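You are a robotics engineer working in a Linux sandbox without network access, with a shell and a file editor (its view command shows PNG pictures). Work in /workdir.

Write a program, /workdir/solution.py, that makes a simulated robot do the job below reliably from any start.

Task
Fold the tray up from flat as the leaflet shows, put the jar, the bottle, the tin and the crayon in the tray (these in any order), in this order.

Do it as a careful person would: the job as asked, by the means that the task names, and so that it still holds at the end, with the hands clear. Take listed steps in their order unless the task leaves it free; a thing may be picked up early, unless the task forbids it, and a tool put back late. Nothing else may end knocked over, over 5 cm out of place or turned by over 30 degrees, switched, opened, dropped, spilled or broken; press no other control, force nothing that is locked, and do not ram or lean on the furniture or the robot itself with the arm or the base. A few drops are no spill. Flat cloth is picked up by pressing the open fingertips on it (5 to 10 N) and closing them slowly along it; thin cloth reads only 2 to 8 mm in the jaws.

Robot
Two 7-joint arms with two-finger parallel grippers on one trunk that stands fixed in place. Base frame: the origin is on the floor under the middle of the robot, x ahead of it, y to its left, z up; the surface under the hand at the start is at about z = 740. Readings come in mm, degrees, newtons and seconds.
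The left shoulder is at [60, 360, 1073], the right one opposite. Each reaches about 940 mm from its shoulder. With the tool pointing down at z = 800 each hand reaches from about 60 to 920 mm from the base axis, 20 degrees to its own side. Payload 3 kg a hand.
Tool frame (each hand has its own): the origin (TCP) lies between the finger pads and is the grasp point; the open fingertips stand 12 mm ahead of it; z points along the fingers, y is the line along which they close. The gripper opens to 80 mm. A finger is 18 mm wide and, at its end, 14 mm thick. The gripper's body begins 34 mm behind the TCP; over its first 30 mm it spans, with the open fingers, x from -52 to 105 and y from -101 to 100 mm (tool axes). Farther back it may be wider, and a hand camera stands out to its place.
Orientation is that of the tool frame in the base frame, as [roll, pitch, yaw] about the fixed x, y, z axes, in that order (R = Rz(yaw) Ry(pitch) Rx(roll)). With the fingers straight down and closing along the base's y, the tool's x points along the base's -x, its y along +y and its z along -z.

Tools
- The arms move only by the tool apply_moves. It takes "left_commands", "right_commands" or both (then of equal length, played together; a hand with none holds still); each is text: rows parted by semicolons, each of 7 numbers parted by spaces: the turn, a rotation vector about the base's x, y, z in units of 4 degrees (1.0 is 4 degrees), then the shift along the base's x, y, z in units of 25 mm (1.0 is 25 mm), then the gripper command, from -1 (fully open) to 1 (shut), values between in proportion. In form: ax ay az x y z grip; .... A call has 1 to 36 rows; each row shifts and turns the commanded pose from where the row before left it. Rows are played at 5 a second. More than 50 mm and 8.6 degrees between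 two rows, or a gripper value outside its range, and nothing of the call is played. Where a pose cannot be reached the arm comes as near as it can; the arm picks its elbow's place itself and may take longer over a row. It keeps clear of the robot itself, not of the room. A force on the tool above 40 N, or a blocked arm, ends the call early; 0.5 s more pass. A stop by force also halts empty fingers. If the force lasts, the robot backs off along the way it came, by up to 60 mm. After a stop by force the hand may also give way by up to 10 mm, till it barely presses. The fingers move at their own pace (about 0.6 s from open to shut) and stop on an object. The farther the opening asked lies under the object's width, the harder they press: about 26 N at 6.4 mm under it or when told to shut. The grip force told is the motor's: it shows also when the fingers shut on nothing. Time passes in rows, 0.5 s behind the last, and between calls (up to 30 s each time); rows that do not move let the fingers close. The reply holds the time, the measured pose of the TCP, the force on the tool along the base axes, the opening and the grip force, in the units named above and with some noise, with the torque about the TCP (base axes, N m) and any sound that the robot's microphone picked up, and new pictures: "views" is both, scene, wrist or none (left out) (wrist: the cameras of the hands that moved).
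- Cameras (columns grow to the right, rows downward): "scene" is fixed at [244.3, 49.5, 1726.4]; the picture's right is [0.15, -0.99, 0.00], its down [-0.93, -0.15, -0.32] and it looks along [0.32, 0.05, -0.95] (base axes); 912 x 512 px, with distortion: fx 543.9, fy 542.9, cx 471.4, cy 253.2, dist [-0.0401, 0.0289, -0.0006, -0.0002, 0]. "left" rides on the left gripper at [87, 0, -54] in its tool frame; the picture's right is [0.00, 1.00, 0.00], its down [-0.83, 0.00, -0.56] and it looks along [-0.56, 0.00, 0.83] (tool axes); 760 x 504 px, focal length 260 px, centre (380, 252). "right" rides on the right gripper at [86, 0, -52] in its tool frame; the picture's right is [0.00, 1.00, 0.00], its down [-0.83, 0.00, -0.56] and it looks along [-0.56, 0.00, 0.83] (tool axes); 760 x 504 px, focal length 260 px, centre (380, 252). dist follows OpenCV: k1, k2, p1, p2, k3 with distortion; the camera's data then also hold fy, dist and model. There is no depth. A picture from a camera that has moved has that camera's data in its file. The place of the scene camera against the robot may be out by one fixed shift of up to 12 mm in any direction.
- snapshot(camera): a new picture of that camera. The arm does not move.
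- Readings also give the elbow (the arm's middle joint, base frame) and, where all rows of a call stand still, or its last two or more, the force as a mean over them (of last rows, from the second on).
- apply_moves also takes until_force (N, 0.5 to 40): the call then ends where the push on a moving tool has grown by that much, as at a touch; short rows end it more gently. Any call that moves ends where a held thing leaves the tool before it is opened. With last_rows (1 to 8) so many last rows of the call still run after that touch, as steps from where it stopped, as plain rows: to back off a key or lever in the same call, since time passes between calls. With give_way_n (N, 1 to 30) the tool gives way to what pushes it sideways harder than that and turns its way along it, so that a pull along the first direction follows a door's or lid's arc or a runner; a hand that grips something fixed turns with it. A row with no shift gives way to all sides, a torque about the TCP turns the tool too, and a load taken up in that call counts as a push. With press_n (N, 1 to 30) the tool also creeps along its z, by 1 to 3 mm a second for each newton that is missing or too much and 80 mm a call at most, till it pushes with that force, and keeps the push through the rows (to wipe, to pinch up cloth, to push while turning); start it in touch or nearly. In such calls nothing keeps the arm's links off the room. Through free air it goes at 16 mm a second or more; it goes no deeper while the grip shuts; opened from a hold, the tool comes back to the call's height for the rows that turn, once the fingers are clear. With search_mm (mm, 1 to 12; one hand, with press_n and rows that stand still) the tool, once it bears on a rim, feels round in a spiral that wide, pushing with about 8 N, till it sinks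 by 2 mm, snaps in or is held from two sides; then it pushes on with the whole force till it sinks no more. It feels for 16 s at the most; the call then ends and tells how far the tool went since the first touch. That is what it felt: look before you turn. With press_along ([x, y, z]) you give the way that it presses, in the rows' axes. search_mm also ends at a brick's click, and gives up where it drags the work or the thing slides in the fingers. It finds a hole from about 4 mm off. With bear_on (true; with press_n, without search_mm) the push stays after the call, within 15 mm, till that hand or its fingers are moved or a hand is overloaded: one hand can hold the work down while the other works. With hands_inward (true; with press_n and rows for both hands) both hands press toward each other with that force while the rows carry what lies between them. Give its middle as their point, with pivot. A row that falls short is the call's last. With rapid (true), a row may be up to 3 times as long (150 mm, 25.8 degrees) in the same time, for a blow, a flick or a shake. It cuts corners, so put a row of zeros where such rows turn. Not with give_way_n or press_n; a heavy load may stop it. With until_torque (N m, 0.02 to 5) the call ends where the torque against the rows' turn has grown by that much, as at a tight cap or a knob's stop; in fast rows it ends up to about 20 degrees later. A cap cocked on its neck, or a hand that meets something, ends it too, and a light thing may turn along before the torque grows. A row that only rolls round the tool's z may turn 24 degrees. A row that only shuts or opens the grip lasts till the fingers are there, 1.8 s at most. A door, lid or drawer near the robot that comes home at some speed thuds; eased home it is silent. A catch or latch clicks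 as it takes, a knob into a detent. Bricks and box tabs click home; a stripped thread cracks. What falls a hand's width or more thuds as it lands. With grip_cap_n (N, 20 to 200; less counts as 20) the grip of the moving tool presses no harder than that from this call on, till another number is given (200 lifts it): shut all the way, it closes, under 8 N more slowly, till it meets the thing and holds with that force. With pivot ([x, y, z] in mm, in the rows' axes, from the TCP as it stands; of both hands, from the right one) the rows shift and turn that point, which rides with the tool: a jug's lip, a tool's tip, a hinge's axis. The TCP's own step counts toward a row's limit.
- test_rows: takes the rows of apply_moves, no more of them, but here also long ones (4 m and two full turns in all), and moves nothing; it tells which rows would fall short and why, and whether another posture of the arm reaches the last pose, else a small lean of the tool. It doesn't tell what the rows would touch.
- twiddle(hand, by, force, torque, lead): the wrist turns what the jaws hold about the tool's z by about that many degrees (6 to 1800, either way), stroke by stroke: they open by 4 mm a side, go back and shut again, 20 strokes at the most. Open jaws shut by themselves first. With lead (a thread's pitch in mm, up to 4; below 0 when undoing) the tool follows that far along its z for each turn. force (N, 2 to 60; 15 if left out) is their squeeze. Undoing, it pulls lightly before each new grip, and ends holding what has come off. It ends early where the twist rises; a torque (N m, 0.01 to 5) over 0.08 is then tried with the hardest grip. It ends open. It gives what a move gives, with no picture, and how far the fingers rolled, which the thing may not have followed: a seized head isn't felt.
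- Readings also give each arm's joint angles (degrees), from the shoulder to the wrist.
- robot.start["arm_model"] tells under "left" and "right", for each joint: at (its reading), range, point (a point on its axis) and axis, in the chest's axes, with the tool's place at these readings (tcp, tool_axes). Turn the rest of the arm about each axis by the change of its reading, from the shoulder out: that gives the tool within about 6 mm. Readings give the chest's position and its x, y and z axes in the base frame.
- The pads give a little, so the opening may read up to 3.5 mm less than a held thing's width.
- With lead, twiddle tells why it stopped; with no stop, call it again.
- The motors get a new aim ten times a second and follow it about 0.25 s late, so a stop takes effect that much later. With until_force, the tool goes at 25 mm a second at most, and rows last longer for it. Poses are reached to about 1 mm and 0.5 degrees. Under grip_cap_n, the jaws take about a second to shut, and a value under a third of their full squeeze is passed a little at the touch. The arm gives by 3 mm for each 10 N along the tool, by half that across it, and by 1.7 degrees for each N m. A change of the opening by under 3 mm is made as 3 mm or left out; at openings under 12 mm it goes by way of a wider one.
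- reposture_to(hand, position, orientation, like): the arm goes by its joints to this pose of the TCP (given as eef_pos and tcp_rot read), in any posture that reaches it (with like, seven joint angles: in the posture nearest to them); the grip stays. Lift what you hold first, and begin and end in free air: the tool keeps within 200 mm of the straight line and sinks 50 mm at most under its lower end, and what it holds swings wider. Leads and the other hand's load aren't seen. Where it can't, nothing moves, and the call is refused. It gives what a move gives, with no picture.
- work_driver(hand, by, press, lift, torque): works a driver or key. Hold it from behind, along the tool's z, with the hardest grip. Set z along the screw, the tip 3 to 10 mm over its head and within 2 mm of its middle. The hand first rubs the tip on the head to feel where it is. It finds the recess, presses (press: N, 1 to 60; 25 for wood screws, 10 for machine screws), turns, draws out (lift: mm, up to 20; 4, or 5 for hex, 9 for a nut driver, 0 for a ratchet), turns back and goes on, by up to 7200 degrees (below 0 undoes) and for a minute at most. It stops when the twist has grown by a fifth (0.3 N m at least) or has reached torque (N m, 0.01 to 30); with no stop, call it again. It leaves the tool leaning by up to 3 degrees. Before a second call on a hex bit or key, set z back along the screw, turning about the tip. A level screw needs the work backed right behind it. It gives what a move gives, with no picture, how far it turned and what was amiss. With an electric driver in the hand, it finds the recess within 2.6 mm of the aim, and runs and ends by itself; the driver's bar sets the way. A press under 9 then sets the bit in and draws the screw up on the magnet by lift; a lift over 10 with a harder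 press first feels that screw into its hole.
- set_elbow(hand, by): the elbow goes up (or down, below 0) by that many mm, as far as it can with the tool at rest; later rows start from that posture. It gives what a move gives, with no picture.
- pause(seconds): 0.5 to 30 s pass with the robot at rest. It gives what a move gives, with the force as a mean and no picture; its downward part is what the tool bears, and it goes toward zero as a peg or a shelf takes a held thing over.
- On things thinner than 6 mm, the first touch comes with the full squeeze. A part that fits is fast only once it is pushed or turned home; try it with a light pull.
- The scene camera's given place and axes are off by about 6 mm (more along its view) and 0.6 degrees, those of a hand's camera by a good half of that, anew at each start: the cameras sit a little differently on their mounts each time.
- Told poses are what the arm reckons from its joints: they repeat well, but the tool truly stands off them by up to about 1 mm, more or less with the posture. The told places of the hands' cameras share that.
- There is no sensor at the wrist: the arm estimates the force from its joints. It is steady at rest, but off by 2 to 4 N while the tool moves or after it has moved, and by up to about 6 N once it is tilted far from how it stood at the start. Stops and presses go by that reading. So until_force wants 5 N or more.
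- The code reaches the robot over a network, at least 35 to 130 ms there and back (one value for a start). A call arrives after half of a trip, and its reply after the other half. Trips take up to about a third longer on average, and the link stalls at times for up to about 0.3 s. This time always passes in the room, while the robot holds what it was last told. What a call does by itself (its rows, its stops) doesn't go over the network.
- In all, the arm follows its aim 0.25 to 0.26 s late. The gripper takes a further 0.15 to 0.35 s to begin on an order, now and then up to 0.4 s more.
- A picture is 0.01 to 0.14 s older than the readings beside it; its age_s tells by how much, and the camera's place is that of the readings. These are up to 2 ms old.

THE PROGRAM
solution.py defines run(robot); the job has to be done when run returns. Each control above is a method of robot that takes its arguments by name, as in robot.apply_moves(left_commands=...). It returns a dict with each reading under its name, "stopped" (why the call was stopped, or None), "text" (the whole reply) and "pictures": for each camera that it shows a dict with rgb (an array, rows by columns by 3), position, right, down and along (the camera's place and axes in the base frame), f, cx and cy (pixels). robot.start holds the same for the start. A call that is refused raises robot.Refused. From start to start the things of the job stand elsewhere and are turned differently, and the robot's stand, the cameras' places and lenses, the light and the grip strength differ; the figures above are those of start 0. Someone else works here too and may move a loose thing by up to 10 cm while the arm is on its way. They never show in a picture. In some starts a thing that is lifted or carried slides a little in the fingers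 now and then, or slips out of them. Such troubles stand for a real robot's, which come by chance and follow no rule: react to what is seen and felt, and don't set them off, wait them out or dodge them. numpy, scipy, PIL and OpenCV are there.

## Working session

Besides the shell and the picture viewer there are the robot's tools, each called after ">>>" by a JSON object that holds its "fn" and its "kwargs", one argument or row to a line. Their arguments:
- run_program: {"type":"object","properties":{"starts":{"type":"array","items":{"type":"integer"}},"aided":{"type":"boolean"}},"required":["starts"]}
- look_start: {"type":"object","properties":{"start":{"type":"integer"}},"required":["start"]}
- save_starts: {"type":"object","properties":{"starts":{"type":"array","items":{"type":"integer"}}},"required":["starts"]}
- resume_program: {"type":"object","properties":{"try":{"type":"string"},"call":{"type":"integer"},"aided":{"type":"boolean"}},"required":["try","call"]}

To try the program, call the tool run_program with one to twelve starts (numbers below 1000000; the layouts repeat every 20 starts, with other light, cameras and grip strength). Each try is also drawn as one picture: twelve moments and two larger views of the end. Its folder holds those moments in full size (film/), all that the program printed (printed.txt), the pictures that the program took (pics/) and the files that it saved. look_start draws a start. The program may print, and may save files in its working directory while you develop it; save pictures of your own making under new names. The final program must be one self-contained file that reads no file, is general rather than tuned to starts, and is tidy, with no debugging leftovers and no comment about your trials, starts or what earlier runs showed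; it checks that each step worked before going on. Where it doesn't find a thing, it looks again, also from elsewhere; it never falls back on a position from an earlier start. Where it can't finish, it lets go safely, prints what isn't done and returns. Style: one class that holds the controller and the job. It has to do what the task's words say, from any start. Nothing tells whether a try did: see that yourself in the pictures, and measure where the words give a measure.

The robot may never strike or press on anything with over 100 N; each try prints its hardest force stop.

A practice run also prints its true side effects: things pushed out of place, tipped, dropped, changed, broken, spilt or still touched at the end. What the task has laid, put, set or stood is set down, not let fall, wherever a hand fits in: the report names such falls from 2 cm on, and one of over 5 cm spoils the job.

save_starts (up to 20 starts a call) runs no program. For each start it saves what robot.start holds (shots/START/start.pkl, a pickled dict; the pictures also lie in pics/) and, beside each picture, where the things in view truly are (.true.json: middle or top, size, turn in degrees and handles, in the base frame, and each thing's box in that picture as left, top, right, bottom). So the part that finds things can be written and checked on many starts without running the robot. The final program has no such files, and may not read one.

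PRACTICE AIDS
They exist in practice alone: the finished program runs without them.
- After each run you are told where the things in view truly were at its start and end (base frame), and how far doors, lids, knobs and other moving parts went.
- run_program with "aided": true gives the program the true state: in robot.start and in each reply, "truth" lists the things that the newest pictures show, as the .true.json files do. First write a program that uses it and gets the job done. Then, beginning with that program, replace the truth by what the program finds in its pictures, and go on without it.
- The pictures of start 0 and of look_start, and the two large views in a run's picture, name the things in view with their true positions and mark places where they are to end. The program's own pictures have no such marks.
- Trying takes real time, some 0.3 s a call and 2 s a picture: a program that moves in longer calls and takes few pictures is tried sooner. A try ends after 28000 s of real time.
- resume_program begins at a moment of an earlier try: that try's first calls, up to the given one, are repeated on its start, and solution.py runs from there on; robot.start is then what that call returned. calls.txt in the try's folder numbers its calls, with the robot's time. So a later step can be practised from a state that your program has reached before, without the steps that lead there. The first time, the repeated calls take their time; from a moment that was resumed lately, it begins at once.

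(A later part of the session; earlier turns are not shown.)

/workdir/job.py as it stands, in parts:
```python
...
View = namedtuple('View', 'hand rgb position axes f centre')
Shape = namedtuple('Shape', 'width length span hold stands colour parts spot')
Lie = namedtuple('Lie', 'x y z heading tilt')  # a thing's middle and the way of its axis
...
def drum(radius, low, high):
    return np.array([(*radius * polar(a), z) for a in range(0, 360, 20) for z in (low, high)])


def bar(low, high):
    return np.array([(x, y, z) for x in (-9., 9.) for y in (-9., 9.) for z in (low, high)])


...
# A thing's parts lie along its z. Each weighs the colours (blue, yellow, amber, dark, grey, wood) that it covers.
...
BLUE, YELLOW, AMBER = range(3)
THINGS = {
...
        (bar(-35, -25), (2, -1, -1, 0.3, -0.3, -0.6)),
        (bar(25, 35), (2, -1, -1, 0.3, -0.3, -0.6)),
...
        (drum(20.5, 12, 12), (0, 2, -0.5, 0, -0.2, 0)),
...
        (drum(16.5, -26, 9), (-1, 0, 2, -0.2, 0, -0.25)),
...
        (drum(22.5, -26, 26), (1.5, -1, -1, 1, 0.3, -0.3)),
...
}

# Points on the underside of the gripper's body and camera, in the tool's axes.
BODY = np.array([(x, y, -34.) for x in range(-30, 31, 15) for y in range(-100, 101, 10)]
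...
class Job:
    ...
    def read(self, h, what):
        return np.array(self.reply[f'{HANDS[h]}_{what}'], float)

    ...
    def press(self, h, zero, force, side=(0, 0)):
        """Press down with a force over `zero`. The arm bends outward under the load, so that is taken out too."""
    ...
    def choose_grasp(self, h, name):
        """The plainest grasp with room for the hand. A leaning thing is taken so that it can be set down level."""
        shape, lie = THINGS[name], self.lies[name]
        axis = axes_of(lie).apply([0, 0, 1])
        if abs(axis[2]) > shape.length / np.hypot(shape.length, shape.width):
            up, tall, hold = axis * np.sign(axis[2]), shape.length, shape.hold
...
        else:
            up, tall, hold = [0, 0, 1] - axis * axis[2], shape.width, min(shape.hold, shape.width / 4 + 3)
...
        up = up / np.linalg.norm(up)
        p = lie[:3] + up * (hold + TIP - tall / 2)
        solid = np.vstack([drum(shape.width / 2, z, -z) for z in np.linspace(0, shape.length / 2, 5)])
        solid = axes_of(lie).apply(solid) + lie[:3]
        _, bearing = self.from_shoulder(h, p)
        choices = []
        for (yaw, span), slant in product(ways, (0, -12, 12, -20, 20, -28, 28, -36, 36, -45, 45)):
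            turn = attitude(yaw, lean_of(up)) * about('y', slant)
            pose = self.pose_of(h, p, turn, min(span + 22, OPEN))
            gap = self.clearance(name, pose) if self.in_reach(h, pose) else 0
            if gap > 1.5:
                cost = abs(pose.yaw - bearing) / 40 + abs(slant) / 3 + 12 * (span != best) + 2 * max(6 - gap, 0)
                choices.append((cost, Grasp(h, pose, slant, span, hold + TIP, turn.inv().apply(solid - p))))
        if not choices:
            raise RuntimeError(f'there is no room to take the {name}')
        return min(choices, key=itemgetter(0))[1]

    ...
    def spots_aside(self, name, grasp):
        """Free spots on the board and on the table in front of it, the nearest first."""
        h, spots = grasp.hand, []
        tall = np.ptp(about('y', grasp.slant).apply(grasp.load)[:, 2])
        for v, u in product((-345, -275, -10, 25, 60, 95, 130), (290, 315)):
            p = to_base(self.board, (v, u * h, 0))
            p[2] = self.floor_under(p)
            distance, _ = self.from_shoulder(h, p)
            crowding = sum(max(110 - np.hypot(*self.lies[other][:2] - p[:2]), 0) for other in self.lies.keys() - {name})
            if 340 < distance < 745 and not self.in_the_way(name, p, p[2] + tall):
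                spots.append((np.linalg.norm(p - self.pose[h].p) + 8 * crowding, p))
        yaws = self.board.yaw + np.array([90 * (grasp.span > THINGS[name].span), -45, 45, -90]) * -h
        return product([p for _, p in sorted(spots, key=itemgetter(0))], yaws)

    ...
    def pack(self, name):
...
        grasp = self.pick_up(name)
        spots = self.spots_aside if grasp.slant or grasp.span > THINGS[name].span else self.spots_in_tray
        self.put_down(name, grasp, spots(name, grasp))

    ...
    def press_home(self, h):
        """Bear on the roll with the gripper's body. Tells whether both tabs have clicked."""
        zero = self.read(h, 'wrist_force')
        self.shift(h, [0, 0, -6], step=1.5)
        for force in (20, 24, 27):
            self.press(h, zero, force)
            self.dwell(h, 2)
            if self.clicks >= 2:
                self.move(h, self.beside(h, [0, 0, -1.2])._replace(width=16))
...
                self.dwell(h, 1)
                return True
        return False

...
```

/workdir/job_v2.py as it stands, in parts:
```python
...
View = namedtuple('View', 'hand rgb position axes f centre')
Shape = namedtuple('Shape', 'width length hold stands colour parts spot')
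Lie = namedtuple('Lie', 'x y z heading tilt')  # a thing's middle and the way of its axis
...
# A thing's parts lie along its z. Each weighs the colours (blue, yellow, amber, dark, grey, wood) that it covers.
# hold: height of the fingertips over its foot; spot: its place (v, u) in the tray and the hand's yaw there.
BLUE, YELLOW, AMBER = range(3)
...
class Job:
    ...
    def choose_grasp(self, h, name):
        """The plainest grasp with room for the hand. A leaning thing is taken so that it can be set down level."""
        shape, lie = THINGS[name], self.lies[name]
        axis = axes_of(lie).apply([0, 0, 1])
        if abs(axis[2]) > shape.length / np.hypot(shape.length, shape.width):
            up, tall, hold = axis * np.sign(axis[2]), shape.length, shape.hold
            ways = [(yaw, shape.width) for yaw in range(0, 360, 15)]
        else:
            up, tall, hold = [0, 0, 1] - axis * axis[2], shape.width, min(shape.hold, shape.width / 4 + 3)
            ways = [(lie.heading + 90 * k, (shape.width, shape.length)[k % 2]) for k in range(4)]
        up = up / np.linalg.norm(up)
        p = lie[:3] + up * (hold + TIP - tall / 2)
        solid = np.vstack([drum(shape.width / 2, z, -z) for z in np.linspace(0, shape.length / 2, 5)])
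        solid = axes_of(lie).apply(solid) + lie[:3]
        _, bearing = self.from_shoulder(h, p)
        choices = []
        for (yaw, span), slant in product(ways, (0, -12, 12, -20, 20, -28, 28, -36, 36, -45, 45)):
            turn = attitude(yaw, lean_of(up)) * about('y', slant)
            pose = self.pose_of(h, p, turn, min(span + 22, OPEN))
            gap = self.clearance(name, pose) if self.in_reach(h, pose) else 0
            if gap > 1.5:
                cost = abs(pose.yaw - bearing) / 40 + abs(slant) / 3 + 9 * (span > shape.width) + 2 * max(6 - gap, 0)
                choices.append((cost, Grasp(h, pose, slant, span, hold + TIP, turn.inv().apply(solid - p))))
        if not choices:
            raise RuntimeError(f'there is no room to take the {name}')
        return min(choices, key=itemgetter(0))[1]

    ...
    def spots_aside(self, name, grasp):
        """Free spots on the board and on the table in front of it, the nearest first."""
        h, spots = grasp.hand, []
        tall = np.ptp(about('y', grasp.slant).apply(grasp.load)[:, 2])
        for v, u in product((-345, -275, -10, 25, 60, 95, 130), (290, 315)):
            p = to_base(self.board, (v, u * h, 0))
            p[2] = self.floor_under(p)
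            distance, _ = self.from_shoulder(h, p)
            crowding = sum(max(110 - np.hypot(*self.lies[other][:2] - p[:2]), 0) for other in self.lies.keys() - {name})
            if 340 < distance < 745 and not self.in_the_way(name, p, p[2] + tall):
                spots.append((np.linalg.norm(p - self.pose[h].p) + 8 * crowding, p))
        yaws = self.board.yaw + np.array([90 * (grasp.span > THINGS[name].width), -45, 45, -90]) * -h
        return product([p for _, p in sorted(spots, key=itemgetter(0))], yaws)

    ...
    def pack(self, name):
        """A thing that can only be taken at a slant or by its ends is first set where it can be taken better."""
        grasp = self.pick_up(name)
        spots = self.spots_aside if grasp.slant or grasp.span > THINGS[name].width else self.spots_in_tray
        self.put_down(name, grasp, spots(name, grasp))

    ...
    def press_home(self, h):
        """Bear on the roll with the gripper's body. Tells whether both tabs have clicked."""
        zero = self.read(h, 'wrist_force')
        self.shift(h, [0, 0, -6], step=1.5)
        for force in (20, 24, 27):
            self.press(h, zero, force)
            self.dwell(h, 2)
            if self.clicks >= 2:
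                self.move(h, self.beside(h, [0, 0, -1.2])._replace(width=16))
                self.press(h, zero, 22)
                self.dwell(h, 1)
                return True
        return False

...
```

>>> {"fn": "resume_program", "kwargs": {
  "try": "055_start47",
  "call": 326,
  "aided": true
}}

```text
start 47: the program ran to its end; ended at 646 s after 20 calls; force stops 0; side effects: none; picture: runs/060_start47/film.png
truly, at the start (base frame, mm): tray middle [694.0, 93.0, 759.0], turned -92.0 degrees; jar middle [789.0, 493.0, 761.0], turned 177.0 degrees; tray inside top [698.0, 93.0, 761.0], turned -92.0 degrees; bottle middle [795.0, -237.0, 784.0], turned -102.0 degrees; tin middle [637.0, 419.0, 770.0], turned 26.0 degrees; crayon middle [570.0, -268.0, 749.0], turned 173.0 degrees; tray right inner wall middle [687.0, -108.0, 759.0], turned to -0.0 degrees (shut 90.0, open 0.0); tray right wall top middle [688.0, -76.0, 759.0], turned to -0.0 degrees (shut 90.0, open 0.0); tray right front ear middle [595.0, -38.0, 759.0], turned to 0.0 degrees (shut 90.0, open 0.0); tray right outer wall middle [689.0, -44.0, 759.0], turned to 0.0 degrees (shut 90.0, open 0.0); tray left front ear middle [604.0, 231.0, 759.0], turned to 0.0 degrees (shut 90.0, open 0.0); tray right back ear middle [784.0, -44.0, 759.0], turned to 0.0 degrees (shut 90.0, open 0.0); tray left inner wall middle [701.0, 295.0, 759.0], turned to -0.0 degrees (shut 90.0, open 0.0); tray left wall top middle [699.0, 263.0, 759.0], turned to -0.0 degrees (shut 90.0, open 0.0); tray left outer wall middle [698.0, 231.0, 759.0], turned to 0.0 degrees (shut 90.0, open 0.0); tray front wall middle [598.0, 97.0, 759.0], turned to -0.0 degrees (shut 90.0, open 0.0)
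truly, at the end (base frame, mm): tray middle [621.0, 96.0, 759.0], turned 88.0 degrees; jar middle [789.0, 493.0, 761.0], turned 177.0 degrees; tray inside top [617.0, 96.0, 761.0], turned 88.0 degrees; bottle middle [795.0, -237.0, 784.0], turned -102.0 degrees; tin middle [719.0, 381.0, 770.0], turned 24.0 degrees; crayon middle [570.0, -268.0, 749.0], turned 173.0 degrees; tray right wall top middle [624.0, 201.0, 818.0], turned to 87.5 degrees (shut 90.0, open 0.0); tray right inner wall middle [624.0, 197.0, 789.0], turned to 91.8 degrees (shut 90.0, open 0.0); tray right outer wall middle [624.0, 204.0, 789.0], turned to 89.5 degrees (shut 90.0, open 0.0); tray right front ear middle [661.0, 200.0, 788.0], turned to 89.6 degrees (shut 90.0, open 0.0); tray back wall middle [554.0, 98.0, 789.0], turned to 89.8 degrees (shut 90.0, open 0.0); tray front wall middle [688.0, 94.0, 789.0], turned to 89.4 degrees (shut 90.0, open 0.0); touch-up tray board middle [719.0, 93.0, 749.0], turned -92.0 degrees; tray left wall top middle [617.0, -9.0, 818.0], turned to 89.7 degrees (shut 90.0, open 0.0); tray left inner wall middle [617.0, -5.0, 789.0], turned to 89.6 degrees (shut 90.0, open 0.0); tray left outer wall middle [617.0, -13.0, 789.0], turned to 89.5 degrees (shut 90.0, open 0.0)
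truly, parts that move: tray right inner wall turns from 90 (shut) to 0 (open) degrees: -0 at the start, -0 to 116.1 on the way, 91.8 at the end; tray right wall top turns from 90 (shut) to 0 (open) degrees: -0 at the start, -0 to 88.6 on the way, 87.5 at the end; tray right front ear turns from 90 (shut) to 0 (open) degrees: 0 at the start, -21.3 to 146.6 on the way, 89.6 at the end; tray right outer wall turns from 90 (shut) to 0 (open) degrees: 0 at the start, 0 to 90.3 on the way, 89.5 at the end; tray left front ear turns from 90 (shut) to 0 (open) degrees: 0 at the start, -21.3 to 145.9 on the way, 89.6 at the end; tray right back ear turns from 90 (shut) to 0 (open) degrees: 0 at the start, -20.6 to 148 on the way, 89.6 at the end; tray left inner wall turns from 90 (shut) to 0 (open) degrees: -0 at the start, -0 to 107.6 on the way, 89.6 at the end; tray left wall top turns from 90 (shut) to 0 (open) degrees: -0 at the start, -0 to 99.8 on the way, 89.7 at the end
Frame(x=np.float64(623.0), y=np.float64(95.0), yaw=np.float64(-2.121096396661457))
before at -80.5 350.2 239.7 cmd -80.5 350.2 239.7 F 0 0 0 o79.6 g0 c0 89.6 81.1 98.1 tab u100.26 z1.74
10     at 0.1 104.9 61.5 cmd -0.7 105.4 56.3 F 0 0 10 o0.0 g24 c0 89.6 81.1 98.1 tab u100.26 z1.74
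15     at 0.1 104.8 61.3 cmd -1.3 105.8 54.0 F 0 -1 16 o0.0 g24 c0 89.7 81.1 98.1 tab u100.26 z1.73
20     at 0.3 104.6 60.7 cmd -1.6 105.6 51.1 F -2 -1 20 o0.0 g25 c0 89.7 87.4 93.0 tab u101.42 z0.95
25     at 0.2 104.5 60.5 cmd -3.0 105.7 49.0 F 1 -1 23 o0.0 g24 c0 89.8 88.6 91.8 tab u101.41 z0.80
after  at -3.4 106.4 63.9 cmd -3.0 105.7 64.0 F 0 0 -1 o0.0 g24 c0 89.5 87.5 91.8 tab u100.28 z0.98
```

```bash
cd /workdir && grep -h "down left" runs/*/log.txt | awk '{print $3,$2}' | sort | awk '{a[substr($1,1,3)]=a[substr($1,1,3)]" "substr($2,5)} END{for(k in a) print k":"a[k]}'; python3 - <<'E'
s=open('job.py').read()
def rep(a,b):
    global s
    assert s.count(a)==1,a
    s=s.replace(a,b)
rep("'width length hold stands colour parts spot'","'width length span hold stands colour parts spot'")
a=s.index("# hold: height of the fingertips"); b=s.index("# Points on the underside")
s=s[:a]+'''# span: what the fingers close on when it lies; hold: height of the fingertips over its foot. Both keep the pads off
# the jar's glass, whose facets can wedge in them. spot: its place (v, u) in the tray and the hand's yaw there.
BLUE, YELLOW, AMBER = range(3)
THINGS = {
    'crayon': Shape(width=18, length=70, span=18, hold=7, stands=0, colour=BLUE, spot=(-20, -52, 90), parts=[
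        (bar(-35, -25), (2, -1, -1, 0.3, -0.3, -0.6)),
        (bar(25, 35), (2, -1, -1, 0.3, -0.3, -0.6)),
        (bar(-25, 25), (0, -1, -1, -0.3, 0.4, -0.3))]),
    'tin': Shape(width=50, length=24, span=50, hold=9, stands=1, colour=YELLOW, spot=(-28, 36, 0), parts=[
        (drum(20.5, 12, 12), (0, 2, -0.5, 0, -0.2, 0)),
        (drum(25, 12, 12), (0, 0.2, -0.5, 0, 0.3, -0.2))]),
    'bottle': Shape(width=33, length=52, span=33, hold=16, stands=1.1, colour=AMBER, spot=(30, -42, 0), parts=[
        (drum(16.5, -26, 9), (-1, 0, 2, -0.2, 0, -0.25)),
        (drum(10, 26, 26), (-1, -1, -1, 0, 1, -1))]),
    'jar': Shape(width=45, length=52, span=52, hold=34, stands=1.25, colour=BLUE, spot=(30, 38, 0), parts=[
        (drum(22.5, -26, 26), (1.5, -1, -1, 1, 0.3, -0.3)),
        (drum(22.5, 10, 26), (0, -1, -1, 0, -0.8, -1))]),
}

'''+s[b:]
rep("""            ways = [(yaw, shape.width) for yaw in range(0, 360, 15)]
""","""            ways, best = [(yaw, shape.width) for yaw in range(0, 360, 15)], shape.width
""")
rep("""            ways = [(lie.heading + 90 * k, (shape.width, shape.length)[k % 2]) for k in range(4)]
""","""            ways, best = [(lie.heading + 90 * k, (shape.width, shape.length)[k % 2]) for k in range(4)], shape.span
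""")
rep("9 * (span > shape.width)","12 * (span != best)")
rep("90 * (grasp.span > THINGS[name].width)","90 * (grasp.span > THINGS[name].span)")
rep("grasp.slant or grasp.span > THINGS[name].width else","grasp.slant or grasp.span > THINGS[name].span else")
rep('"""A thing that can only be taken at a slant or by its ends is first set where it can be taken better."""','"""A thing that can only be taken at a slant or too wide is first set where it can be taken better."""')
rep("                self.press(h, zero, 22)\n","                self.press(h, zero, 28)\n")
open('job.py','w').write(s)
E
cp job.py solution.py; python3 -c "import solution"; awk 'length>120' job.py
```

```text
o48: 0.0 0.0 0.0 0.0 0.0 0.0 3.6 4.3 0.0
o49: 0.0 4.1 4.3 0.0 0.0 0.0 0.0 0.0 0.0 0.0 4.8
o69: 0.0
o31: 0.0 0.0 0.0 0.0 0.0 0.0 0.0 0.0 0.0 0.0
o42: 0.0 12.5 30.1
o16: 0.0 4.3 4.9
o17: 0.0 5.1 8.4 2.1 4.1 4.7 4.8 4.3 4.4 0.0
o0.: 38.1
```

>>> {"fn": "run_program", "kwargs": {
  "starts": [60,62,65,67,70,52,53,55]
}}

```text
start 60: the program ran to its end; ended at 955 s after 533 calls; force stops 0; side effects: none; picture: runs/061_start60/film.png
truly, at the start (base frame, mm): tray middle [610.0, 150.0, 759.0], turned -90.0 degrees; jar middle [660.0, 481.0, 784.0], turned -46.0 degrees; tray inside top [614.0, 150.0, 761.0], turned -90.0 degrees; bottle middle [771.0, -107.0, 784.0], turned 103.0 degrees; tin middle [570.0, 428.0, 770.0], turned -179.0 degrees; crayon middle [523.0, -148.0, 767.0], turned 35.0 degrees; tray right inner wall middle [610.0, -52.0, 759.0], turned to 0.0 degrees (shut 90.0, open 0.0); tray left front ear middle [516.0, 285.0, 759.0], turned to 0.0 degrees (shut 90.0, open 0.0); tray right wall top middle [610.0, -20.0, 759.0], turned to 0.0 degrees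 (shut 90.0, open 0.0); tray left inner wall middle [610.0, 352.0, 759.0], turned to 0.0 degrees (shut 90.0, open 0.0); tray left wall top middle [610.0, 320.0, 759.0], turned to 0.0 degrees (shut 90.0, open 0.0); tray right outer wall middle [610.0, 12.0, 759.0], turned to 0.0 degrees (shut 90.0, open 0.0); tray right front ear middle [516.0, 15.0, 759.0], turned to 0.0 degrees (shut 90.0, open 0.0); tray left outer wall middle [610.0, 287.0, 759.0], turned to 0.0 degrees (shut 90.0, open 0.0); tray right back ear middle [704.0, 15.0, 759.0], turned to 0.0 degrees (shut 90.0, open 0.0); tray left back ear middle [704.0, 285.0, 759.0], turned to 0.0 degrees (shut 90.0, open 0.0)
truly, at the end (base frame, mm): tray middle [540.0, 150.0, 759.0], turned 90.0 degrees; jar middle [570.0, 187.0, 787.0], turned -60.0 degrees; tray inside top [536.0, 150.0, 761.0], turned 90.0 degrees; bottle middle [573.0, 109.0, 787.0], turned 82.0 degrees; tin middle [510.0, 187.0, 773.0], turned 166.0 degrees; crayon middle [519.0, 100.0, 770.0], turned 90.0 degrees; tray left wall top middle [539.0, 45.0, 818.0], turned to 90.0 degrees (shut 90.0, open 0.0); tray right wall top middle [540.0, 255.0, 818.0], turned to 89.4 degrees (shut 90.0, open 0.0); tray left outer wall middle [539.0, 41.0, 789.0], turned to 89.5 degrees (shut 90.0, open 0.0); tray right outer wall middle [540.0, 258.0, 789.0], turned to 89.5 degrees (shut 90.0, open 0.0); tray left inner wall middle [539.0, 48.0, 789.0], turned to 89.3 degrees (shut 90.0, open 0.0); tray right inner wall middle [540.0, 251.0, 789.0], turned to 89.9 degrees (shut 90.0, open 0.0); tray back wall middle [473.0, 150.0, 789.0], turned to 90.1 degrees (shut 90.0, open 0.0); tray front wall middle [606.0, 149.0, 789.0], turned to 89.6 degrees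 (shut 90.0, open 0.0); appliance branch middle [515.0, 436.0, 570.0], turned -90.0 degrees
truly, parts that move: tray right inner wall turns from 90 (shut) to 0 (open) degrees: 0 at the start, 0 to 109.7 on the way, 89.9 at the end; tray left front ear turns from 90 (shut) to 0 (open) degrees: 0 at the start, -21.8 to 146.9 on the way, 89.6 at the end; tray right wall top turns from 90 (shut) to 0 (open) degrees: 0 at the start, 0 to 93.8 on the way, 89.4 at the end; tray left inner wall turns from 90 (shut) to 0 (open) degrees: 0 at the start, 0 to 111.3 on the way, 89.3 at the end; tray left wall top turns from 90 (shut) to 0 (open) degrees: 0 at the start, 0 to 99.8 on the way, 90 at the end; tray right outer wall turns from 90 (shut) to 0 (open) degrees: 0 at the start, 0 to 90.4 on the way, 89.5 at the end; tray right front ear turns from 90 (shut) to 0 (open) degrees: 0 at the start, -21.8 to 148.2 on the way, 89.6 at the end; tray left outer wall turns from 90 (shut) to 0 (open) degrees: 0 at the start, 0 to 90.4 on the way, 89.5 at the end
While putting the bottle in the tray: the bottle is not in the fingers
The tray is folded and holds all four things.

start 62: the program ran to its end; ended at 946 s after 548 calls; force stops 0; side effects: none; picture: runs/061_start62/film.png
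truly, at the start (base frame, mm): tray middle [595.0, 75.0, 759.0], turned -90.0 degrees; jar middle [742.0, 308.0, 784.0], turned 155.0 degrees; tray inside top [599.0, 75.0, 761.0], turned -90.0 degrees; bottle middle [751.0, -200.0, 784.0], turned -33.0 degrees; tin middle [550.0, 406.0, 770.0], turned -21.0 degrees; crayon middle [535.0, -281.0, 765.0], turned 82.0 degrees; tray right front ear middle [501.0, -59.0, 759.0], turned to 0.0 degrees (shut 90.0, open 0.0); tray right inner wall middle [595.0, -127.0, 759.0], turned to -0.0 degrees (shut 90.0, open 0.0); tray right wall top middle [595.0, -95.0, 759.0], turned to -0.0 degrees (shut 90.0, open 0.0); tray right outer wall middle [595.0, -62.0, 759.0], turned to 0.0 degrees (shut 90.0, open 0.0); tray left inner wall middle [596.0, 277.0, 759.0], turned to -0.0 degrees (shut 90.0, open 0.0); tray left wall top middle [596.0, 245.0, 759.0], turned to -0.0 degrees (shut 90.0, open 0.0); tray right back ear middle [689.0, -60.0, 759.0], turned to 0.0 degrees (shut 90.0, open 0.0); tray left outer wall middle [596.0, 213.0, 759.0], turned to 0.0 degrees (shut 90.0, open 0.0); tray front wall middle [500.0, 75.0, 759.0], turned to -0.0 degrees (shut 90.0, open 0.0); tray left front ear middle [501.0, 210.0, 759.0], turned to 0.0 degrees (shut 90.0, open 0.0)
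truly, at the end (base frame, mm): tray middle [525.0, 103.0, 759.0], turned 89.0 degrees; jar middle [558.0, 141.0, 787.0], turned 154.0 degrees; tray inside top [521.0, 103.0, 761.0], turned 89.0 degrees; bottle middle [556.0, 60.0, 787.0], turned -49.0 degrees; tin middle [499.0, 140.0, 773.0], turned -26.0 degrees; crayon middle [503.0, 52.0, 770.0], turned 88.0 degrees; tray right wall top middle [527.0, 208.0, 818.0], turned to 88.4 degrees (shut 90.0, open 0.0); tray right outer wall middle [527.0, 211.0, 789.0], turned to 89.5 degrees (shut 90.0, open 0.0); tray right inner wall middle [527.0, 204.0, 789.0], turned to 90.9 degrees (shut 90.0, open 0.0); tray left wall top middle [523.0, -3.0, 818.0], turned to 89.9 degrees (shut 90.0, open 0.0); tray left outer wall middle [523.0, -6.0, 789.0], turned to 89.5 degrees (shut 90.0, open 0.0); tray left inner wall middle [523.0, 1.0, 789.0], turned to 89.4 degrees (shut 90.0, open 0.0); tray back wall middle [459.0, 104.0, 789.0], turned to 90.5 degrees (shut 90.0, open 0.0); tray front wall middle [592.0, 101.0, 789.0], turned to 89.5 degrees (shut 90.0, open 0.0)
truly, parts that move: tray right front ear turns from 90 (shut) to 0 (open) degrees: 0 at the start, -21.6 to 145.7 on the way, 89.6 at the end; tray right inner wall turns from 90 (shut) to 0 (open) degrees: -0 at the start, -0 to 116.6 on the way, 90.9 at the end; tray right wall top turns from 90 (shut) to 0 (open) degrees: -0 at the start, -0 to 90.1 on the way, 88.4 at the end; tray right outer wall turns from 90 (shut) to 0 (open) degrees: 0 at the start, 0 to 90.3 on the way, 89.5 at the end; tray left inner wall turns from 90 (shut) to 0 (open) degrees: -0 at the start, -0 to 109.1 on the way, 89.4 at the end; tray left wall top turns from 90 (shut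) to 0 (open) degrees: -0 at the start, -0 to 99.7 on the way, 89.9 at the end; tray right back ear turns from 90 (shut) to 0 (open) degrees: 0 at the start, -23.3 to 150.1 on the way, 89.6 at the end; tray left outer wall turns from 90 (shut) to 0 (open) degrees: 0 at the start, 0 to 90.4 on the way, 89.5 at the end
While keeping the tin out of the way: the tin is not in the fingers
The tray is folded and holds all four things.

start 65: the program ran to its end; ended at 1104 s after 634 calls; force stops 0; side effects: none; picture: runs/061_start65/film.png
truly, at the start (base frame, mm): tray middle [695.0, 131.0, 759.0], turned -92.0 degrees; jar middle [855.0, 385.0, 784.0], turned 117.0 degrees; tray inside top [699.0, 131.0, 761.0], turned -92.0 degrees; bottle middle [810.0, -141.0, 784.0], turned -49.0 degrees; tin middle [575.0, 374.0, 770.0], turned -93.0 degrees; crayon middle [542.0, -140.0, 767.0], turned -59.0 degrees; tray left front ear middle [606.0, 269.0, 759.0], turned to 0.0 degrees (shut 90.0, open 0.0); tray left wall top middle [702.0, 301.0, 759.0], turned to 0.0 degrees (shut 90.0, open 0.0); tray right front ear middle [595.0, 0.0, 759.0], turned to 0.0 degrees (shut 90.0, open 0.0); tray left outer wall middle [700.0, 268.0, 759.0], turned to 0.0 degrees (shut 90.0, open 0.0); tray left inner wall middle [703.0, 332.0, 759.0], turned to 0.0 degrees (shut 90.0, open 0.0); tray right inner wall middle [687.0, -71.0, 759.0], turned to 0.0 degrees (shut 90.0, open 0.0); tray front wall middle [599.0, 135.0, 759.0], turned to 0.0 degrees (shut 90.0, open 0.0); tray right wall top middle [688.0, -39.0, 759.0], turned to 0.0 degrees (shut 90.0, open 0.0); tray right outer wall middle [689.0, -6.0, 759.0], turned to 0.0 degrees (shut 90.0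, open 0.0); tray left back ear middle [794.0, 262.0, 759.0], turned to 0.0 degrees (shut 90.0, open 0.0)
truly, at the end (base frame, mm): tray middle [625.0, 134.0, 759.0], turned 88.0 degrees; jar middle [658.0, 170.0, 787.0], turned 117.0 degrees; tray inside top [621.0, 134.0, 761.0], turned 88.0 degrees; bottle middle [656.0, 92.0, 787.0], turned -84.0 degrees; tin middle [599.0, 170.0, 773.0], turned -113.0 degrees; crayon middle [603.0, 81.0, 770.0], turned -92.0 degrees; tray right wall top middle [629.0, 239.0, 818.0], turned to 87.9 degrees (shut 90.0, open 0.0); tray left wall top middle [621.0, 29.0, 818.0], turned to 90.3 degrees (shut 90.0, open 0.0); tray right outer wall middle [629.0, 242.0, 789.0], turned to 89.5 degrees (shut 90.0, open 0.0); tray left outer wall middle [621.0, 25.0, 789.0], turned to 89.5 degrees (shut 90.0, open 0.0); tray right inner wall middle [629.0, 235.0, 789.0], turned to 91.4 degrees (shut 90.0, open 0.0); tray left inner wall middle [621.0, 33.0, 789.0], turned to 88.9 degrees (shut 90.0, open 0.0); tray back wall middle [559.0, 136.0, 789.0], turned to 90.5 degrees (shut 90.0, open 0.0); tray front wall middle [692.0, 131.0, 789.0], turned to 89.5 degrees (shut 90.0, open 0.0)
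truly, parts that move: tray left front ear turns from 90 (shut) to 0 (open) degrees: 0 at the start, -21.4 to 148.1 on the way, 89.6 at the end; tray left wall top turns from 90 (shut) to 0 (open) degrees: 0 at the start, 0 to 99.7 on the way, 90.3 at the end; tray right front ear turns from 90 (shut) to 0 (open) degrees: 0 at the start, -21.4 to 147.7 on the way, 89.6 at the end; tray left outer wall turns from 90 (shut) to 0 (open) degrees: 0 at the start, 0 to 90.4 on the way, 89.5 at the end; tray left inner wall turns from 90 (shut) to 0 (open) degrees: 0 at the start, 0 to 107.4 on the way, 88.9 at the end; tray right inner wall turns from 90 (shut) to 0 (open) degrees: 0 at the start, 0 to 114.5 on the way, 91.4 at the end; tray front wall turns from 90 (shut) to 0 (open) degrees: 0 at the start, 0 to 143.9 on the way, 89.5 at the end; tray right wall top turns from 90 (shut) to 0 (open) degrees: 0 at the start, 0 to 90 on the way, 87.9 at the end
While putting the jar in the tray: the jar is not in the fingers
The tray is folded and holds all four things.

start 67: the program ran to its end; ended at 913 s after 529 calls; force stops 0; side effects: none; picture: runs/061_start67/film.png
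truly, at the start (base frame, mm): tray middle [694.0, 94.0, 759.0], turned -92.0 degrees; jar middle [789.0, 493.0, 761.0], turned 177.0 degrees; tray inside top [698.0, 93.0, 761.0], turned -92.0 degrees; bottle middle [795.0, -237.0, 784.0], turned -102.0 degrees; tin middle [636.0, 420.0, 770.0], turned 26.0 degrees; crayon middle [570.0, -268.0, 749.0], turned 173.0 degrees; tray right inner wall middle [687.0, -108.0, 759.0], turned to -0.0 degrees (shut 90.0, open 0.0); tray left front ear middle [604.0, 231.0, 759.0], turned to 0.0 degrees (shut 90.0, open 0.0); tray right wall top middle [688.0, -76.0, 759.0], turned to -0.0 degrees (shut 90.0, open 0.0); tray right front ear middle [595.0, -38.0, 759.0], turned to 0.0 degrees (shut 90.0, open 0.0); tray right outer wall middle [689.0, -44.0, 759.0], turned to 0.0 degrees (shut 90.0, open 0.0); tray front wall middle [598.0, 97.0, 759.0], turned to -0.0 degrees (shut 90.0, open 0.0); tray left wall top middle [699.0, 263.0, 759.0], turned to -0.0 degrees (shut 90.0, open 0.0); tray left inner wall middle [700.0, 295.0, 759.0], turned to -0.0 degrees (shut 90.0, open 0.0); tray left outer wall middle [698.0, 231.0, 759.0], turned to 0.0 degrees (shut 90.0, open 0.0); tray right back ear middle [784.0, -44.0, 759.0], turned to 0.0 degrees (shut 90.0, open 0.0)
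truly, at the end (base frame, mm): tray middle [625.0, 99.0, 759.0], turned 89.0 degrees; jar middle [656.0, 137.0, 783.0], turned -95.0 degrees; tray inside top [621.0, 99.0, 761.0], turned 89.0 degrees; bottle middle [656.0, 56.0, 787.0], turned -118.0 degrees; tin middle [599.0, 135.0, 773.0], turned 29.0 degrees; crayon middle [605.0, 45.0, 770.0], turned -91.0 degrees; tray right wall top middle [628.0, 204.0, 818.0], turned to 89.6 degrees (shut 90.0, open 0.0); tray left wall top middle [622.0, -6.0, 817.0], turned to 91.4 degrees (shut 90.0, open 0.0); tray right outer wall middle [628.0, 207.0, 789.0], turned to 89.5 degrees (shut 90.0, open 0.0); tray left outer wall middle [622.0, -10.0, 789.0], turned to 89.5 degrees (shut 90.0, open 0.0); tray right inner wall middle [627.0, 200.0, 789.0], turned to 89.7 degrees (shut 90.0, open 0.0); tray left inner wall middle [623.0, -2.0, 789.0], turned to 87.8 degrees (shut 90.0, open 0.0); tray right front ear middle [664.0, 203.0, 787.0], turned to 89.6 degrees (shut 90.0, open 0.0); tray back wall middle [558.0, 101.0, 789.0], turned to 89.8 degrees (shut 90.0, open 0.0); tray front wall middle [692.0, 97.0, 789.0], turned to 89.9 degrees (shut 90.0, open 0.0)
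truly, parts that move: tray right inner wall turns from 90 (shut) to 0 (open) degrees: -0 at the start, -0 to 112.2 on the way, 89.7 at the end; tray left front ear turns from 90 (shut) to 0 (open) degrees: 0 at the start, -22.1 to 150.3 on the way, 89.6 at the end; tray right wall top turns from 90 (shut) to 0 (open) degrees: -0 at the start, -0 to 90.6 on the way, 89.6 at the end; tray right front ear turns from 90 (shut) to 0 (open) degrees: 0 at the start, -22.1 to 148.6 on the way, 89.6 at the end; tray right outer wall turns from 90 (shut) to 0 (open) degrees: 0 at the start, 0 to 90.4 on the way, 89.5 at the end; tray front wall turns from 90 (shut) to 0 (open) degrees: -0 at the start, -0 to 144.2 on the way, 89.9 at the end; tray left wall top turns from 90 (shut) to 0 (open) degrees: -0 at the start, -0 to 99.8 on the way, 91.4 at the end; tray left inner wall turns from 90 (shut) to 0 (open) degrees: -0 at the start, -0 to 103.6 on the way, 87.8 at the end
While keeping the tin out of the way: the hand met something on its way to the tin
The tray is folded and holds all four things.

start 70: the program ran to its end; ended at 888 s after 504 calls; force stops 0; side effects: none; picture: runs/061_start70/film.png
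truly, at the start (base frame, mm): tray middle [703.0, -35.0, 759.0], turned -89.0 degrees; jar middle [839.0, 300.0, 784.0], turned -38.0 degrees; tray inside top [707.0, -35.0, 761.0], turned -89.0 degrees; bottle middle [719.0, -311.0, 784.0], turned -4.0 degrees; tin middle [597.0, 189.0, 770.0], turned -118.0 degrees; crayon middle [649.0, -363.0, 767.0], turned 64.0 degrees; tray right front ear middle [611.0, -171.0, 759.0], turned to 0.0 degrees (shut 90.0, open 0.0); tray right inner wall middle [707.0, -236.0, 759.0], turned to 0.0 degrees (shut 90.0, open 0.0); tray right wall top middle [706.0, -204.0, 759.0], turned to 0.0 degrees (shut 90.0, open 0.0); tray right outer wall middle [706.0, -172.0, 759.0], turned to 0.0 degrees (shut 90.0, open 0.0); tray left front ear middle [607.0, 99.0, 759.0], turned to 0.0 degrees (shut 90.0, open 0.0); tray left inner wall middle [700.0, 167.0, 759.0], turned to 0.0 degrees (shut 90.0, open 0.0); tray left wall top middle [701.0, 135.0, 759.0], turned to 0.0 degrees (shut 90.0, open 0.0); tray left outer wall middle [701.0, 103.0, 759.0], turned to 0.0 degrees (shut 90.0, open 0.0); tray right back ear middle [800.0, -168.0, 759.0], turned to 0.0 degrees (shut 90.0, open 0.0); tray front wall middle [608.0, -36.0, 759.0], turned to 0.0 degrees (shut 90.0, open 0.0)
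truly, at the end (base frame, mm): tray middle [633.0, -36.0, 759.0], turned 91.0 degrees; jar middle [667.0, 1.0, 787.0], turned -35.0 degrees; tray inside top [629.0, -36.0, 761.0], turned 91.0 degrees; bottle middle [666.0, -82.0, 787.0], turned -3.0 degrees; tin middle [608.0, 0.0, 773.0], turned -86.0 degrees; crayon middle [615.0, -86.0, 770.0], turned 91.0 degrees; tray left wall top middle [635.0, -141.0, 818.0], turned to 90.2 degrees (shut 90.0, open 0.0); tray right wall top middle [631.0, 69.0, 818.0], turned to 89.8 degrees (shut 90.0, open 0.0); tray left outer wall middle [635.0, -145.0, 789.0], turned to 89.5 degrees (shut 90.0, open 0.0); tray right outer wall middle [631.0, 72.0, 789.0], turned to 89.5 degrees (shut 90.0, open 0.0); tray left inner wall middle [635.0, -138.0, 789.0], turned to 89.1 degrees (shut 90.0, open 0.0); tray right inner wall middle [632.0, 65.0, 789.0], turned to 89.5 degrees (shut 90.0, open 0.0); tray back wall middle [567.0, -37.0, 789.0], turned to 90.2 degrees (shut 90.0, open 0.0); tray front wall middle [700.0, -35.0, 789.0], turned to 89.5 degrees (shut 90.0, open 0.0)
truly, parts that move: tray right front ear turns from 90 (shut) to 0 (open) degrees: 0 at the start, -22.1 to 147 on the way, 89.6 at the end; tray right inner wall turns from 90 (shut) to 0 (open) degrees: 0 at the start, 0 to 112 on the way, 89.5 at the end; tray right wall top turns from 90 (shut) to 0 (open) degrees: 0 at the start, 0 to 92.7 on the way, 89.8 at the end; tray right outer wall turns from 90 (shut) to 0 (open) degrees: 0 at the start, 0 to 90.3 on the way, 89.5 at the end; tray left front ear turns from 90 (shut) to 0 (open) degrees: 0 at the start, -22.1 to 146.8 on the way, 89.6 at the end; tray left inner wall turns from 90 (shut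) to 0 (open) degrees: 0 at the start, 0 to 111.3 on the way, 89.1 at the end; tray left wall top turns from 90 (shut) to 0 (open) degrees: 0 at the start, 0 to 99.8 on the way, 90.2 at the end; tray left outer wall turns from 90 (shut) to 0 (open) degrees: 0 at the start, 0 to 90.4 on the way, 89.5 at the end
The tray is folded and holds all four things.

start 52: the program ran to its end; ended at 895 s after 477 calls; force stops 0; side effects: none; picture: runs/061_start52/film.png
truly, at the start (base frame, mm): tray middle [648.0, 97.0, 759.0], turned -91.0 degrees; jar middle [683.0, 401.0, 784.0], turned -105.0 degrees; tray inside top [652.0, 97.0, 761.0], turned -91.0 degrees; bottle middle [682.0, -195.0, 784.0], turned 16.0 degrees; tin middle [544.0, 430.0, 770.0], turned 61.0 degrees; crayon middle [559.0, -244.0, 767.0], turned -23.0 degrees; tray right inner wall middle [645.0, -105.0, 759.0], turned to 0.0 degrees (shut 90.0, open 0.0); tray right wall top middle [646.0, -73.0, 759.0], turned to 0.0 degrees (shut 90.0, open 0.0); tray right front ear middle [552.0, -37.0, 759.0], turned to 0.0 degrees (shut 90.0, open 0.0); tray right outer wall middle [646.0, -41.0, 759.0], turned to 0.0 degrees (shut 90.0, open 0.0); tray right back ear middle [741.0, -39.0, 759.0], turned to 0.0 degrees (shut 90.0, open 0.0); tray left inner wall middle [651.0, 298.0, 759.0], turned to 0.0 degrees (shut 90.0, open 0.0); tray left wall top middle [650.0, 267.0, 759.0], turned to 0.0 degrees (shut 90.0, open 0.0); tray left front ear middle [556.0, 233.0, 759.0], turned to 0.0 degrees (shut 90.0, open 0.0); tray left outer wall middle [650.0, 234.0, 759.0], turned to 0.0 degrees (shut 90.0, open 0.0); tray front wall middle [552.0, 98.0, 759.0], turned to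 0.0 degrees (shut 90.0, open 0.0)
truly, at the end (base frame, mm): tray middle [579.0, 98.0, 759.0], turned 90.0 degrees; jar middle [612.0, 135.0, 787.0], turned -105.0 degrees; tray inside top [575.0, 98.0, 761.0], turned 90.0 degrees; bottle middle [609.0, 56.0, 787.0], turned 1.0 degrees; tin middle [553.0, 133.0, 773.0], turned 30.0 degrees; crayon middle [560.0, 43.0, 770.0], turned 90.0 degrees; tray right wall top middle [580.0, 203.0, 818.0], turned to 90.3 degrees (shut 90.0, open 0.0); tray left wall top middle [578.0, -8.0, 817.0], turned to 90.9 degrees (shut 90.0, open 0.0); tray right outer wall middle [580.0, 206.0, 789.0], turned to 89.5 degrees (shut 90.0, open 0.0); tray left outer wall middle [578.0, -11.0, 789.0], turned to 89.5 degrees (shut 90.0, open 0.0); tray right inner wall middle [579.0, 199.0, 789.0], turned to 89.0 degrees (shut 90.0, open 0.0); tray left inner wall middle [578.0, -4.0, 789.0], turned to 88.4 degrees (shut 90.0, open 0.0); tray back wall middle [512.0, 98.0, 789.0], turned to 90.0 degrees (shut 90.0, open 0.0); tray front wall middle [646.0, 97.0, 789.0], turned to 89.5 degrees (shut 90.0, open 0.0)
truly, parts that move: tray right inner wall turns from 90 (shut) to 0 (open) degrees: 0 at the start, 0 to 111.5 on the way, 89 at the end; tray right wall top turns from 90 (shut) to 0 (open) degrees: 0 at the start, 0 to 92.2 on the way, 90.3 at the end; tray right front ear turns from 90 (shut) to 0 (open) degrees: 0 at the start, -22.4 to 149.1 on the way, 89.6 at the end; tray right outer wall turns from 90 (shut) to 0 (open) degrees: 0 at the start, 0 to 90.2 on the way, 89.5 at the end; tray right back ear turns from 90 (shut) to 0 (open) degrees: 0 at the start, -22.8 to 146.9 on the way, 89.6 at the end; tray left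 inner wall turns from 90 (shut) to 0 (open) degrees: 0 at the start, 0 to 106.4 on the way, 88.4 at the end; tray left wall top turns from 90 (shut) to 0 (open) degrees: 0 at the start, 0 to 99.7 on the way, 90.9 at the end; tray left front ear turns from 90 (shut) to 0 (open) degrees: 0 at the start, -22.4 to 149.3 on the way, 89.6 at the end
The tray is folded and holds all four things.

start 53: the program ran to its end; ended at 960 s after 559 calls; force stops 0; side effects: none; picture: runs/061_start53/film.png
truly, at the start (base frame, mm): tray middle [603.0, 133.0, 759.0], turned -91.0 degrees; jar middle [678.0, 395.0, 784.0], turned -171.0 degrees; tray inside top [607.0, 133.0, 761.0], turned -91.0 degrees; bottle middle [636.0, -212.0, 784.0], turned 142.0 degrees; tin middle [494.0, 496.0, 764.0], turned 81.0 degrees; crayon middle [463.0, -98.0, 767.0], turned 13.0 degrees; tray right inner wall middle [599.0, -69.0, 759.0], turned to -0.0 degrees (shut 90.0, open 0.0); tray left inner wall middle [607.0, 334.0, 759.0], turned to -0.0 degrees (shut 90.0, open 0.0); tray right wall top middle [599.0, -37.0, 759.0], turned to -0.0 degrees (shut 90.0, open 0.0); tray left wall top middle [606.0, 302.0, 759.0], turned to -0.0 degrees (shut 90.0, open 0.0); tray left front ear middle [511.0, 269.0, 759.0], turned to 0.0 degrees (shut 90.0, open 0.0); tray right outer wall middle [600.0, -5.0, 759.0], turned to 0.0 degrees (shut 90.0, open 0.0); tray left outer wall middle [606.0, 270.0, 759.0], turned to 0.0 degrees (shut 90.0, open 0.0); tray right front ear middle [506.0, 0.0, 759.0], turned to 0.0 degrees (shut 90.0, open 0.0); tray right back ear middle [694.0, -4.0, 759.0], turned to 0.0 degrees (shut 90.0, open 0.0); tray left back ear middle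 [700.0, 265.0, 759.0], turned to 0.0 degrees (shut 90.0, open 0.0)
truly, at the end (base frame, mm): tray middle [532.0, 135.0, 759.0], turned 89.0 degrees; jar middle [565.0, 172.0, 787.0], turned -173.0 degrees; tray inside top [528.0, 135.0, 761.0], turned 89.0 degrees; bottle middle [565.0, 94.0, 787.0], turned 126.0 degrees; tin middle [504.0, 171.0, 773.0], turned 7.0 degrees; crayon middle [510.0, 88.0, 770.0], turned 88.0 degrees; tray left wall top middle [530.0, 30.0, 818.0], turned to 90.0 degrees (shut 90.0, open 0.0); tray right wall top middle [535.0, 240.0, 818.0], turned to 88.8 degrees (shut 90.0, open 0.0); tray left outer wall middle [530.0, 26.0, 789.0], turned to 89.5 degrees (shut 90.0, open 0.0); tray right outer wall middle [535.0, 243.0, 789.0], turned to 89.5 degrees (shut 90.0, open 0.0); tray left inner wall middle [530.0, 33.0, 789.0], turned to 89.3 degrees (shut 90.0, open 0.0); tray right inner wall middle [535.0, 236.0, 789.0], turned to 90.4 degrees (shut 90.0, open 0.0); tray back wall middle [466.0, 136.0, 789.0], turned to 90.6 degrees (shut 90.0, open 0.0); tray front wall middle [599.0, 133.0, 789.0], turned to 89.6 degrees (shut 90.0, open 0.0)
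truly, parts that move: tray right inner wall turns from 90 (shut) to 0 (open) degrees: -0 at the start, -0 to 112.5 on the way, 90.4 at the end; tray left inner wall turns from 90 (shut) to 0 (open) degrees: -0 at the start, -0 to 110.3 on the way, 89.3 at the end; tray right wall top turns from 90 (shut) to 0 (open) degrees: -0 at the start, -0 to 90.2 on the way, 88.8 at the end; tray left wall top turns from 90 (shut) to 0 (open) degrees: -0 at the start, -0 to 99.6 on the way, 90 at the end; tray left front ear turns from 90 (shut) to 0 (open) degrees: 0 at the start, -21.1 to 147.2 on the way, 89.6 at the end; tray right outer wall turns from 90 (shut) to 0 (open) degrees: 0 at the start, 0 to 90.1 on the way, 89.5 at the end; tray left outer wall turns from 90 (shut) to 0 (open) degrees: 0 at the start, -0.1 to 90.4 on the way, 89.5 at the end; tray right front ear turns from 90 (shut) to 0 (open) degrees: 0 at the start, -21.1 to 138.8 on the way, 89.6 at the end
While keeping the crayon out of the way: the crayon is not in the fingers
The tray is folded and holds all four things.

start 55: the program ran to its end; ended at 947 s after 562 calls; force stops 0; side effects: none; picture: runs/061_start55/film.png
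truly, at the start (base frame, mm): tray middle [700.0, 110.0, 759.0], turned -91.0 degrees; jar middle [694.0, 431.0, 784.0], turned -76.0 degrees; tray inside top [704.0, 110.0, 761.0], turned -91.0 degrees; bottle middle [826.0, -157.0, 784.0], turned 179.0 degrees; tin middle [593.0, 402.0, 770.0], turned -79.0 degrees; crayon middle [602.0, -137.0, 767.0], turned 112.0 degrees; tray left front ear middle [608.0, 247.0, 759.0], turned to 0.0 degrees (shut 90.0, open 0.0); tray front wall middle [604.0, 112.0, 759.0], turned to 0.0 degrees (shut 90.0, open 0.0); tray left inner wall middle [704.0, 312.0, 759.0], turned to 0.0 degrees (shut 90.0, open 0.0); tray left wall top middle [703.0, 280.0, 759.0], turned to 0.0 degrees (shut 90.0, open 0.0); tray left outer wall middle [702.0, 248.0, 759.0], turned to 0.0 degrees (shut 90.0, open 0.0); tray right front ear middle [603.0, -23.0, 759.0], turned to 0.0 degrees (shut 90.0, open 0.0); tray right wall top middle [697.0, -60.0, 759.0], turned to 0.0 degrees (shut 90.0, open 0.0); tray right inner wall middle [696.0, -91.0, 759.0], turned to 0.0 degrees (shut 90.0, open 0.0); tray right outer wall middle [697.0, -27.0, 759.0], turned to 0.0 degrees (shut 90.0, open 0.0)
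truly, at the end (base frame, mm): tray middle [631.0, 114.0, 759.0], turned 89.0 degrees; jar middle [664.0, 151.0, 787.0], turned -78.0 degrees; tray inside top [627.0, 114.0, 761.0], turned 89.0 degrees; bottle middle [662.0, 72.0, 787.0], turned 148.0 degrees; tin middle [605.0, 150.0, 773.0], turned -95.0 degrees; crayon middle [612.0, 59.0, 770.0], turned 89.0 degrees; tray right wall top middle [633.0, 219.0, 817.0], turned to 90.5 degrees (shut 90.0, open 0.0); tray left wall top middle [630.0, 8.0, 817.0], turned to 91.1 degrees (shut 90.0, open 0.0); tray right outer wall middle [633.0, 222.0, 789.0], turned to 89.5 degrees (shut 90.0, open 0.0); tray left outer wall middle [629.0, 5.0, 789.0], turned to 89.5 degrees (shut 90.0, open 0.0); tray right inner wall middle [633.0, 215.0, 789.0], turned to 88.8 degrees (shut 90.0, open 0.0); tray left inner wall middle [630.0, 12.0, 789.0], turned to 88.1 degrees (shut 90.0, open 0.0); tray back wall middle [565.0, 115.0, 789.0], turned to 89.9 degrees (shut 90.0, open 0.0); tray front wall middle [698.0, 112.0, 789.0], turned to 89.6 degrees (shut 90.0, open 0.0)
truly, parts that move: tray left front ear turns from 90 (shut) to 0 (open) degrees: 0 at the start, -21.5 to 149 on the way, 89.6 at the end; tray front wall turns from 90 (shut) to 0 (open) degrees: 0 at the start, 0 to 144 on the way, 89.6 at the end; tray left inner wall turns from 90 (shut) to 0 (open) degrees: 0 at the start, 0 to 104.7 on the way, 88.1 at the end; tray left wall top turns from 90 (shut) to 0 (open) degrees: 0 at the start, 0 to 99.9 on the way, 91.1 at the end; tray left outer wall turns from 90 (shut) to 0 (open) degrees: 0 at the start, -0.1 to 90.4 on the way, 89.5 at the end; tray right front ear turns from 90 (shut) to 0 (open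) degrees: 0 at the start, -21.5 to 147.3 on the way, 89.6 at the end; tray right wall top turns from 90 (shut) to 0 (open) degrees: 0 at the start, 0 to 92.9 on the way, 90.5 at the end; tray right inner wall turns from 90 (shut) to 0 (open) degrees: 0 at the start, 0 to 110.8 on the way, 88.8 at the end
While putting the tin in the tray: the tin is not in the fingers
The tray is folded and holds all four things.
```

```bash
cd /workdir; for s in 60 62 65 67 53 55; do echo -n "$s: "; ls runs/061_start$s/pics/*.png | xargs -n1 basename | sed 's/.png//; s/_left/L/; s/_right/R/' | sort -n | tr '\n' ' '; echo; done
```

```text
60: 000L 000R 000_scene 004L 007R 013L 015R 019L 022L 028R 031R 038L 040R 045L 049L 052L 070L 073L 078L 094L 100L 125L 130L 133R 137R 140R 144R 161R 164R 168L 185L 191L 214L 220L 249L 254R 282R 287L 289R 293L 331L 336R 374R 379L 395L 400L 406R 409R 412R 431L 436L 441L 444L 447L 466L 471L 476R 479R 482R 501L 506R 509R 512R 531L 536L 541L 545L 548L 563L 568L 574L 579L 584L 
62: 000L 000R 000_scene 004L 006R 012L 014R 018L 021L 027R 030R 037L 039R 044L 047L 051L 067L 070L 075L 078L 082L 100L 104L 108L 123L 129L 155L 160L 162R 167L 184L 190L 212L 218L 247L 252R 282R 287L 289R 293L 334L 339R 378R 384L 399L 404L 410R 413R 416R 441L 446R 449R 452R 471L 476L 481L 484L 488L 506L 511L 517R 520R 523R 538L 544L 549L 552L 556L 559L 562L 578L 583L 588L 593L 598L 
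65: 000L 000R 000_scene 004L 006R 012L 014R 018L 021L 026R 030R 037L 039R 044R 048R 052R 071R 075R 080L 083L 087L 105L 108L 113L 127L 133L 158L 163L 165R 170L 187L 193L 216L 222L 251L 256R 284R 289L 291R 295L 402L 407R 451R 456L 472L 477L 482R 485R 488R 507L 512L 517L 521L 524L 542L 547L 553R 556R 559R 575L 581R 584R 587R 602L 607L 613L 616L 619L 633L 638L 641L 645L 648L 652L 667L 672L 677L 682L 688L 
67: 000L 000R 000_scene 004L 006R 012L 014R 018L 021L 026R 030R 037L 039R 044L 048L 051L 064L 068L 072L 076L 079L 098L 101L 106L 120L 126L 152L 157L 159R 164L 181L 187L 210L 216L 245L 251R 279R 284L 286R 291L 329L 335R 376R 381L 397L 402L 407R 410R 413R 430L 435R 438R 441R 458L 463L 469L 472L 475L 494L 499L 504R 507R 510R 526L 531L 536L 539L 542L 558L 563L 568L 573L 579L 
53: 000L 000R 000_scene 004L 006R 012L 014R 018L 021L 027R 030R 037L 039R 044R 047R 051R 067R 070R 075R 078R 082R 103R 106R 112L 116L 120L 124R 128R 131R 137L 140L 144L 148L 151L 168L 172L 176L 190L 195L 218L 224L 226R 230L 247L 252L 275L 280L 309L 314R 342R 347L 349R 353L 391L 397R 433R 439L 454L 459L 465R 468R 471R 490L 495L 500L 503L 506L 525L 530L 535R 538R 541R 557L 562L 567L 570L 573L 590L 595L 600L 605L 610L 
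55: 000L 000R 000_scene 004L 006R 012L 014R 018L 021L 026R 030R 036L 038R 043R 046R 050R 069R 072R 077L 080L 084L 102L 105L 110L 124L 130L 155L 160L 162R 167L 184L 190L 213L 219L 248L 253R 281R 286L 288R 292L 332L 337R 377R 383L 398L 403L 409R 412R 415R 434L 439L 444L 447L 450L 465L 470L 473L 477L 480L 483L 499L 504L 509R 512R 515R 531L 536R 539R 542R 558L 563L 568L 571L 574L 590L 595L 600L 605L 611L 
```

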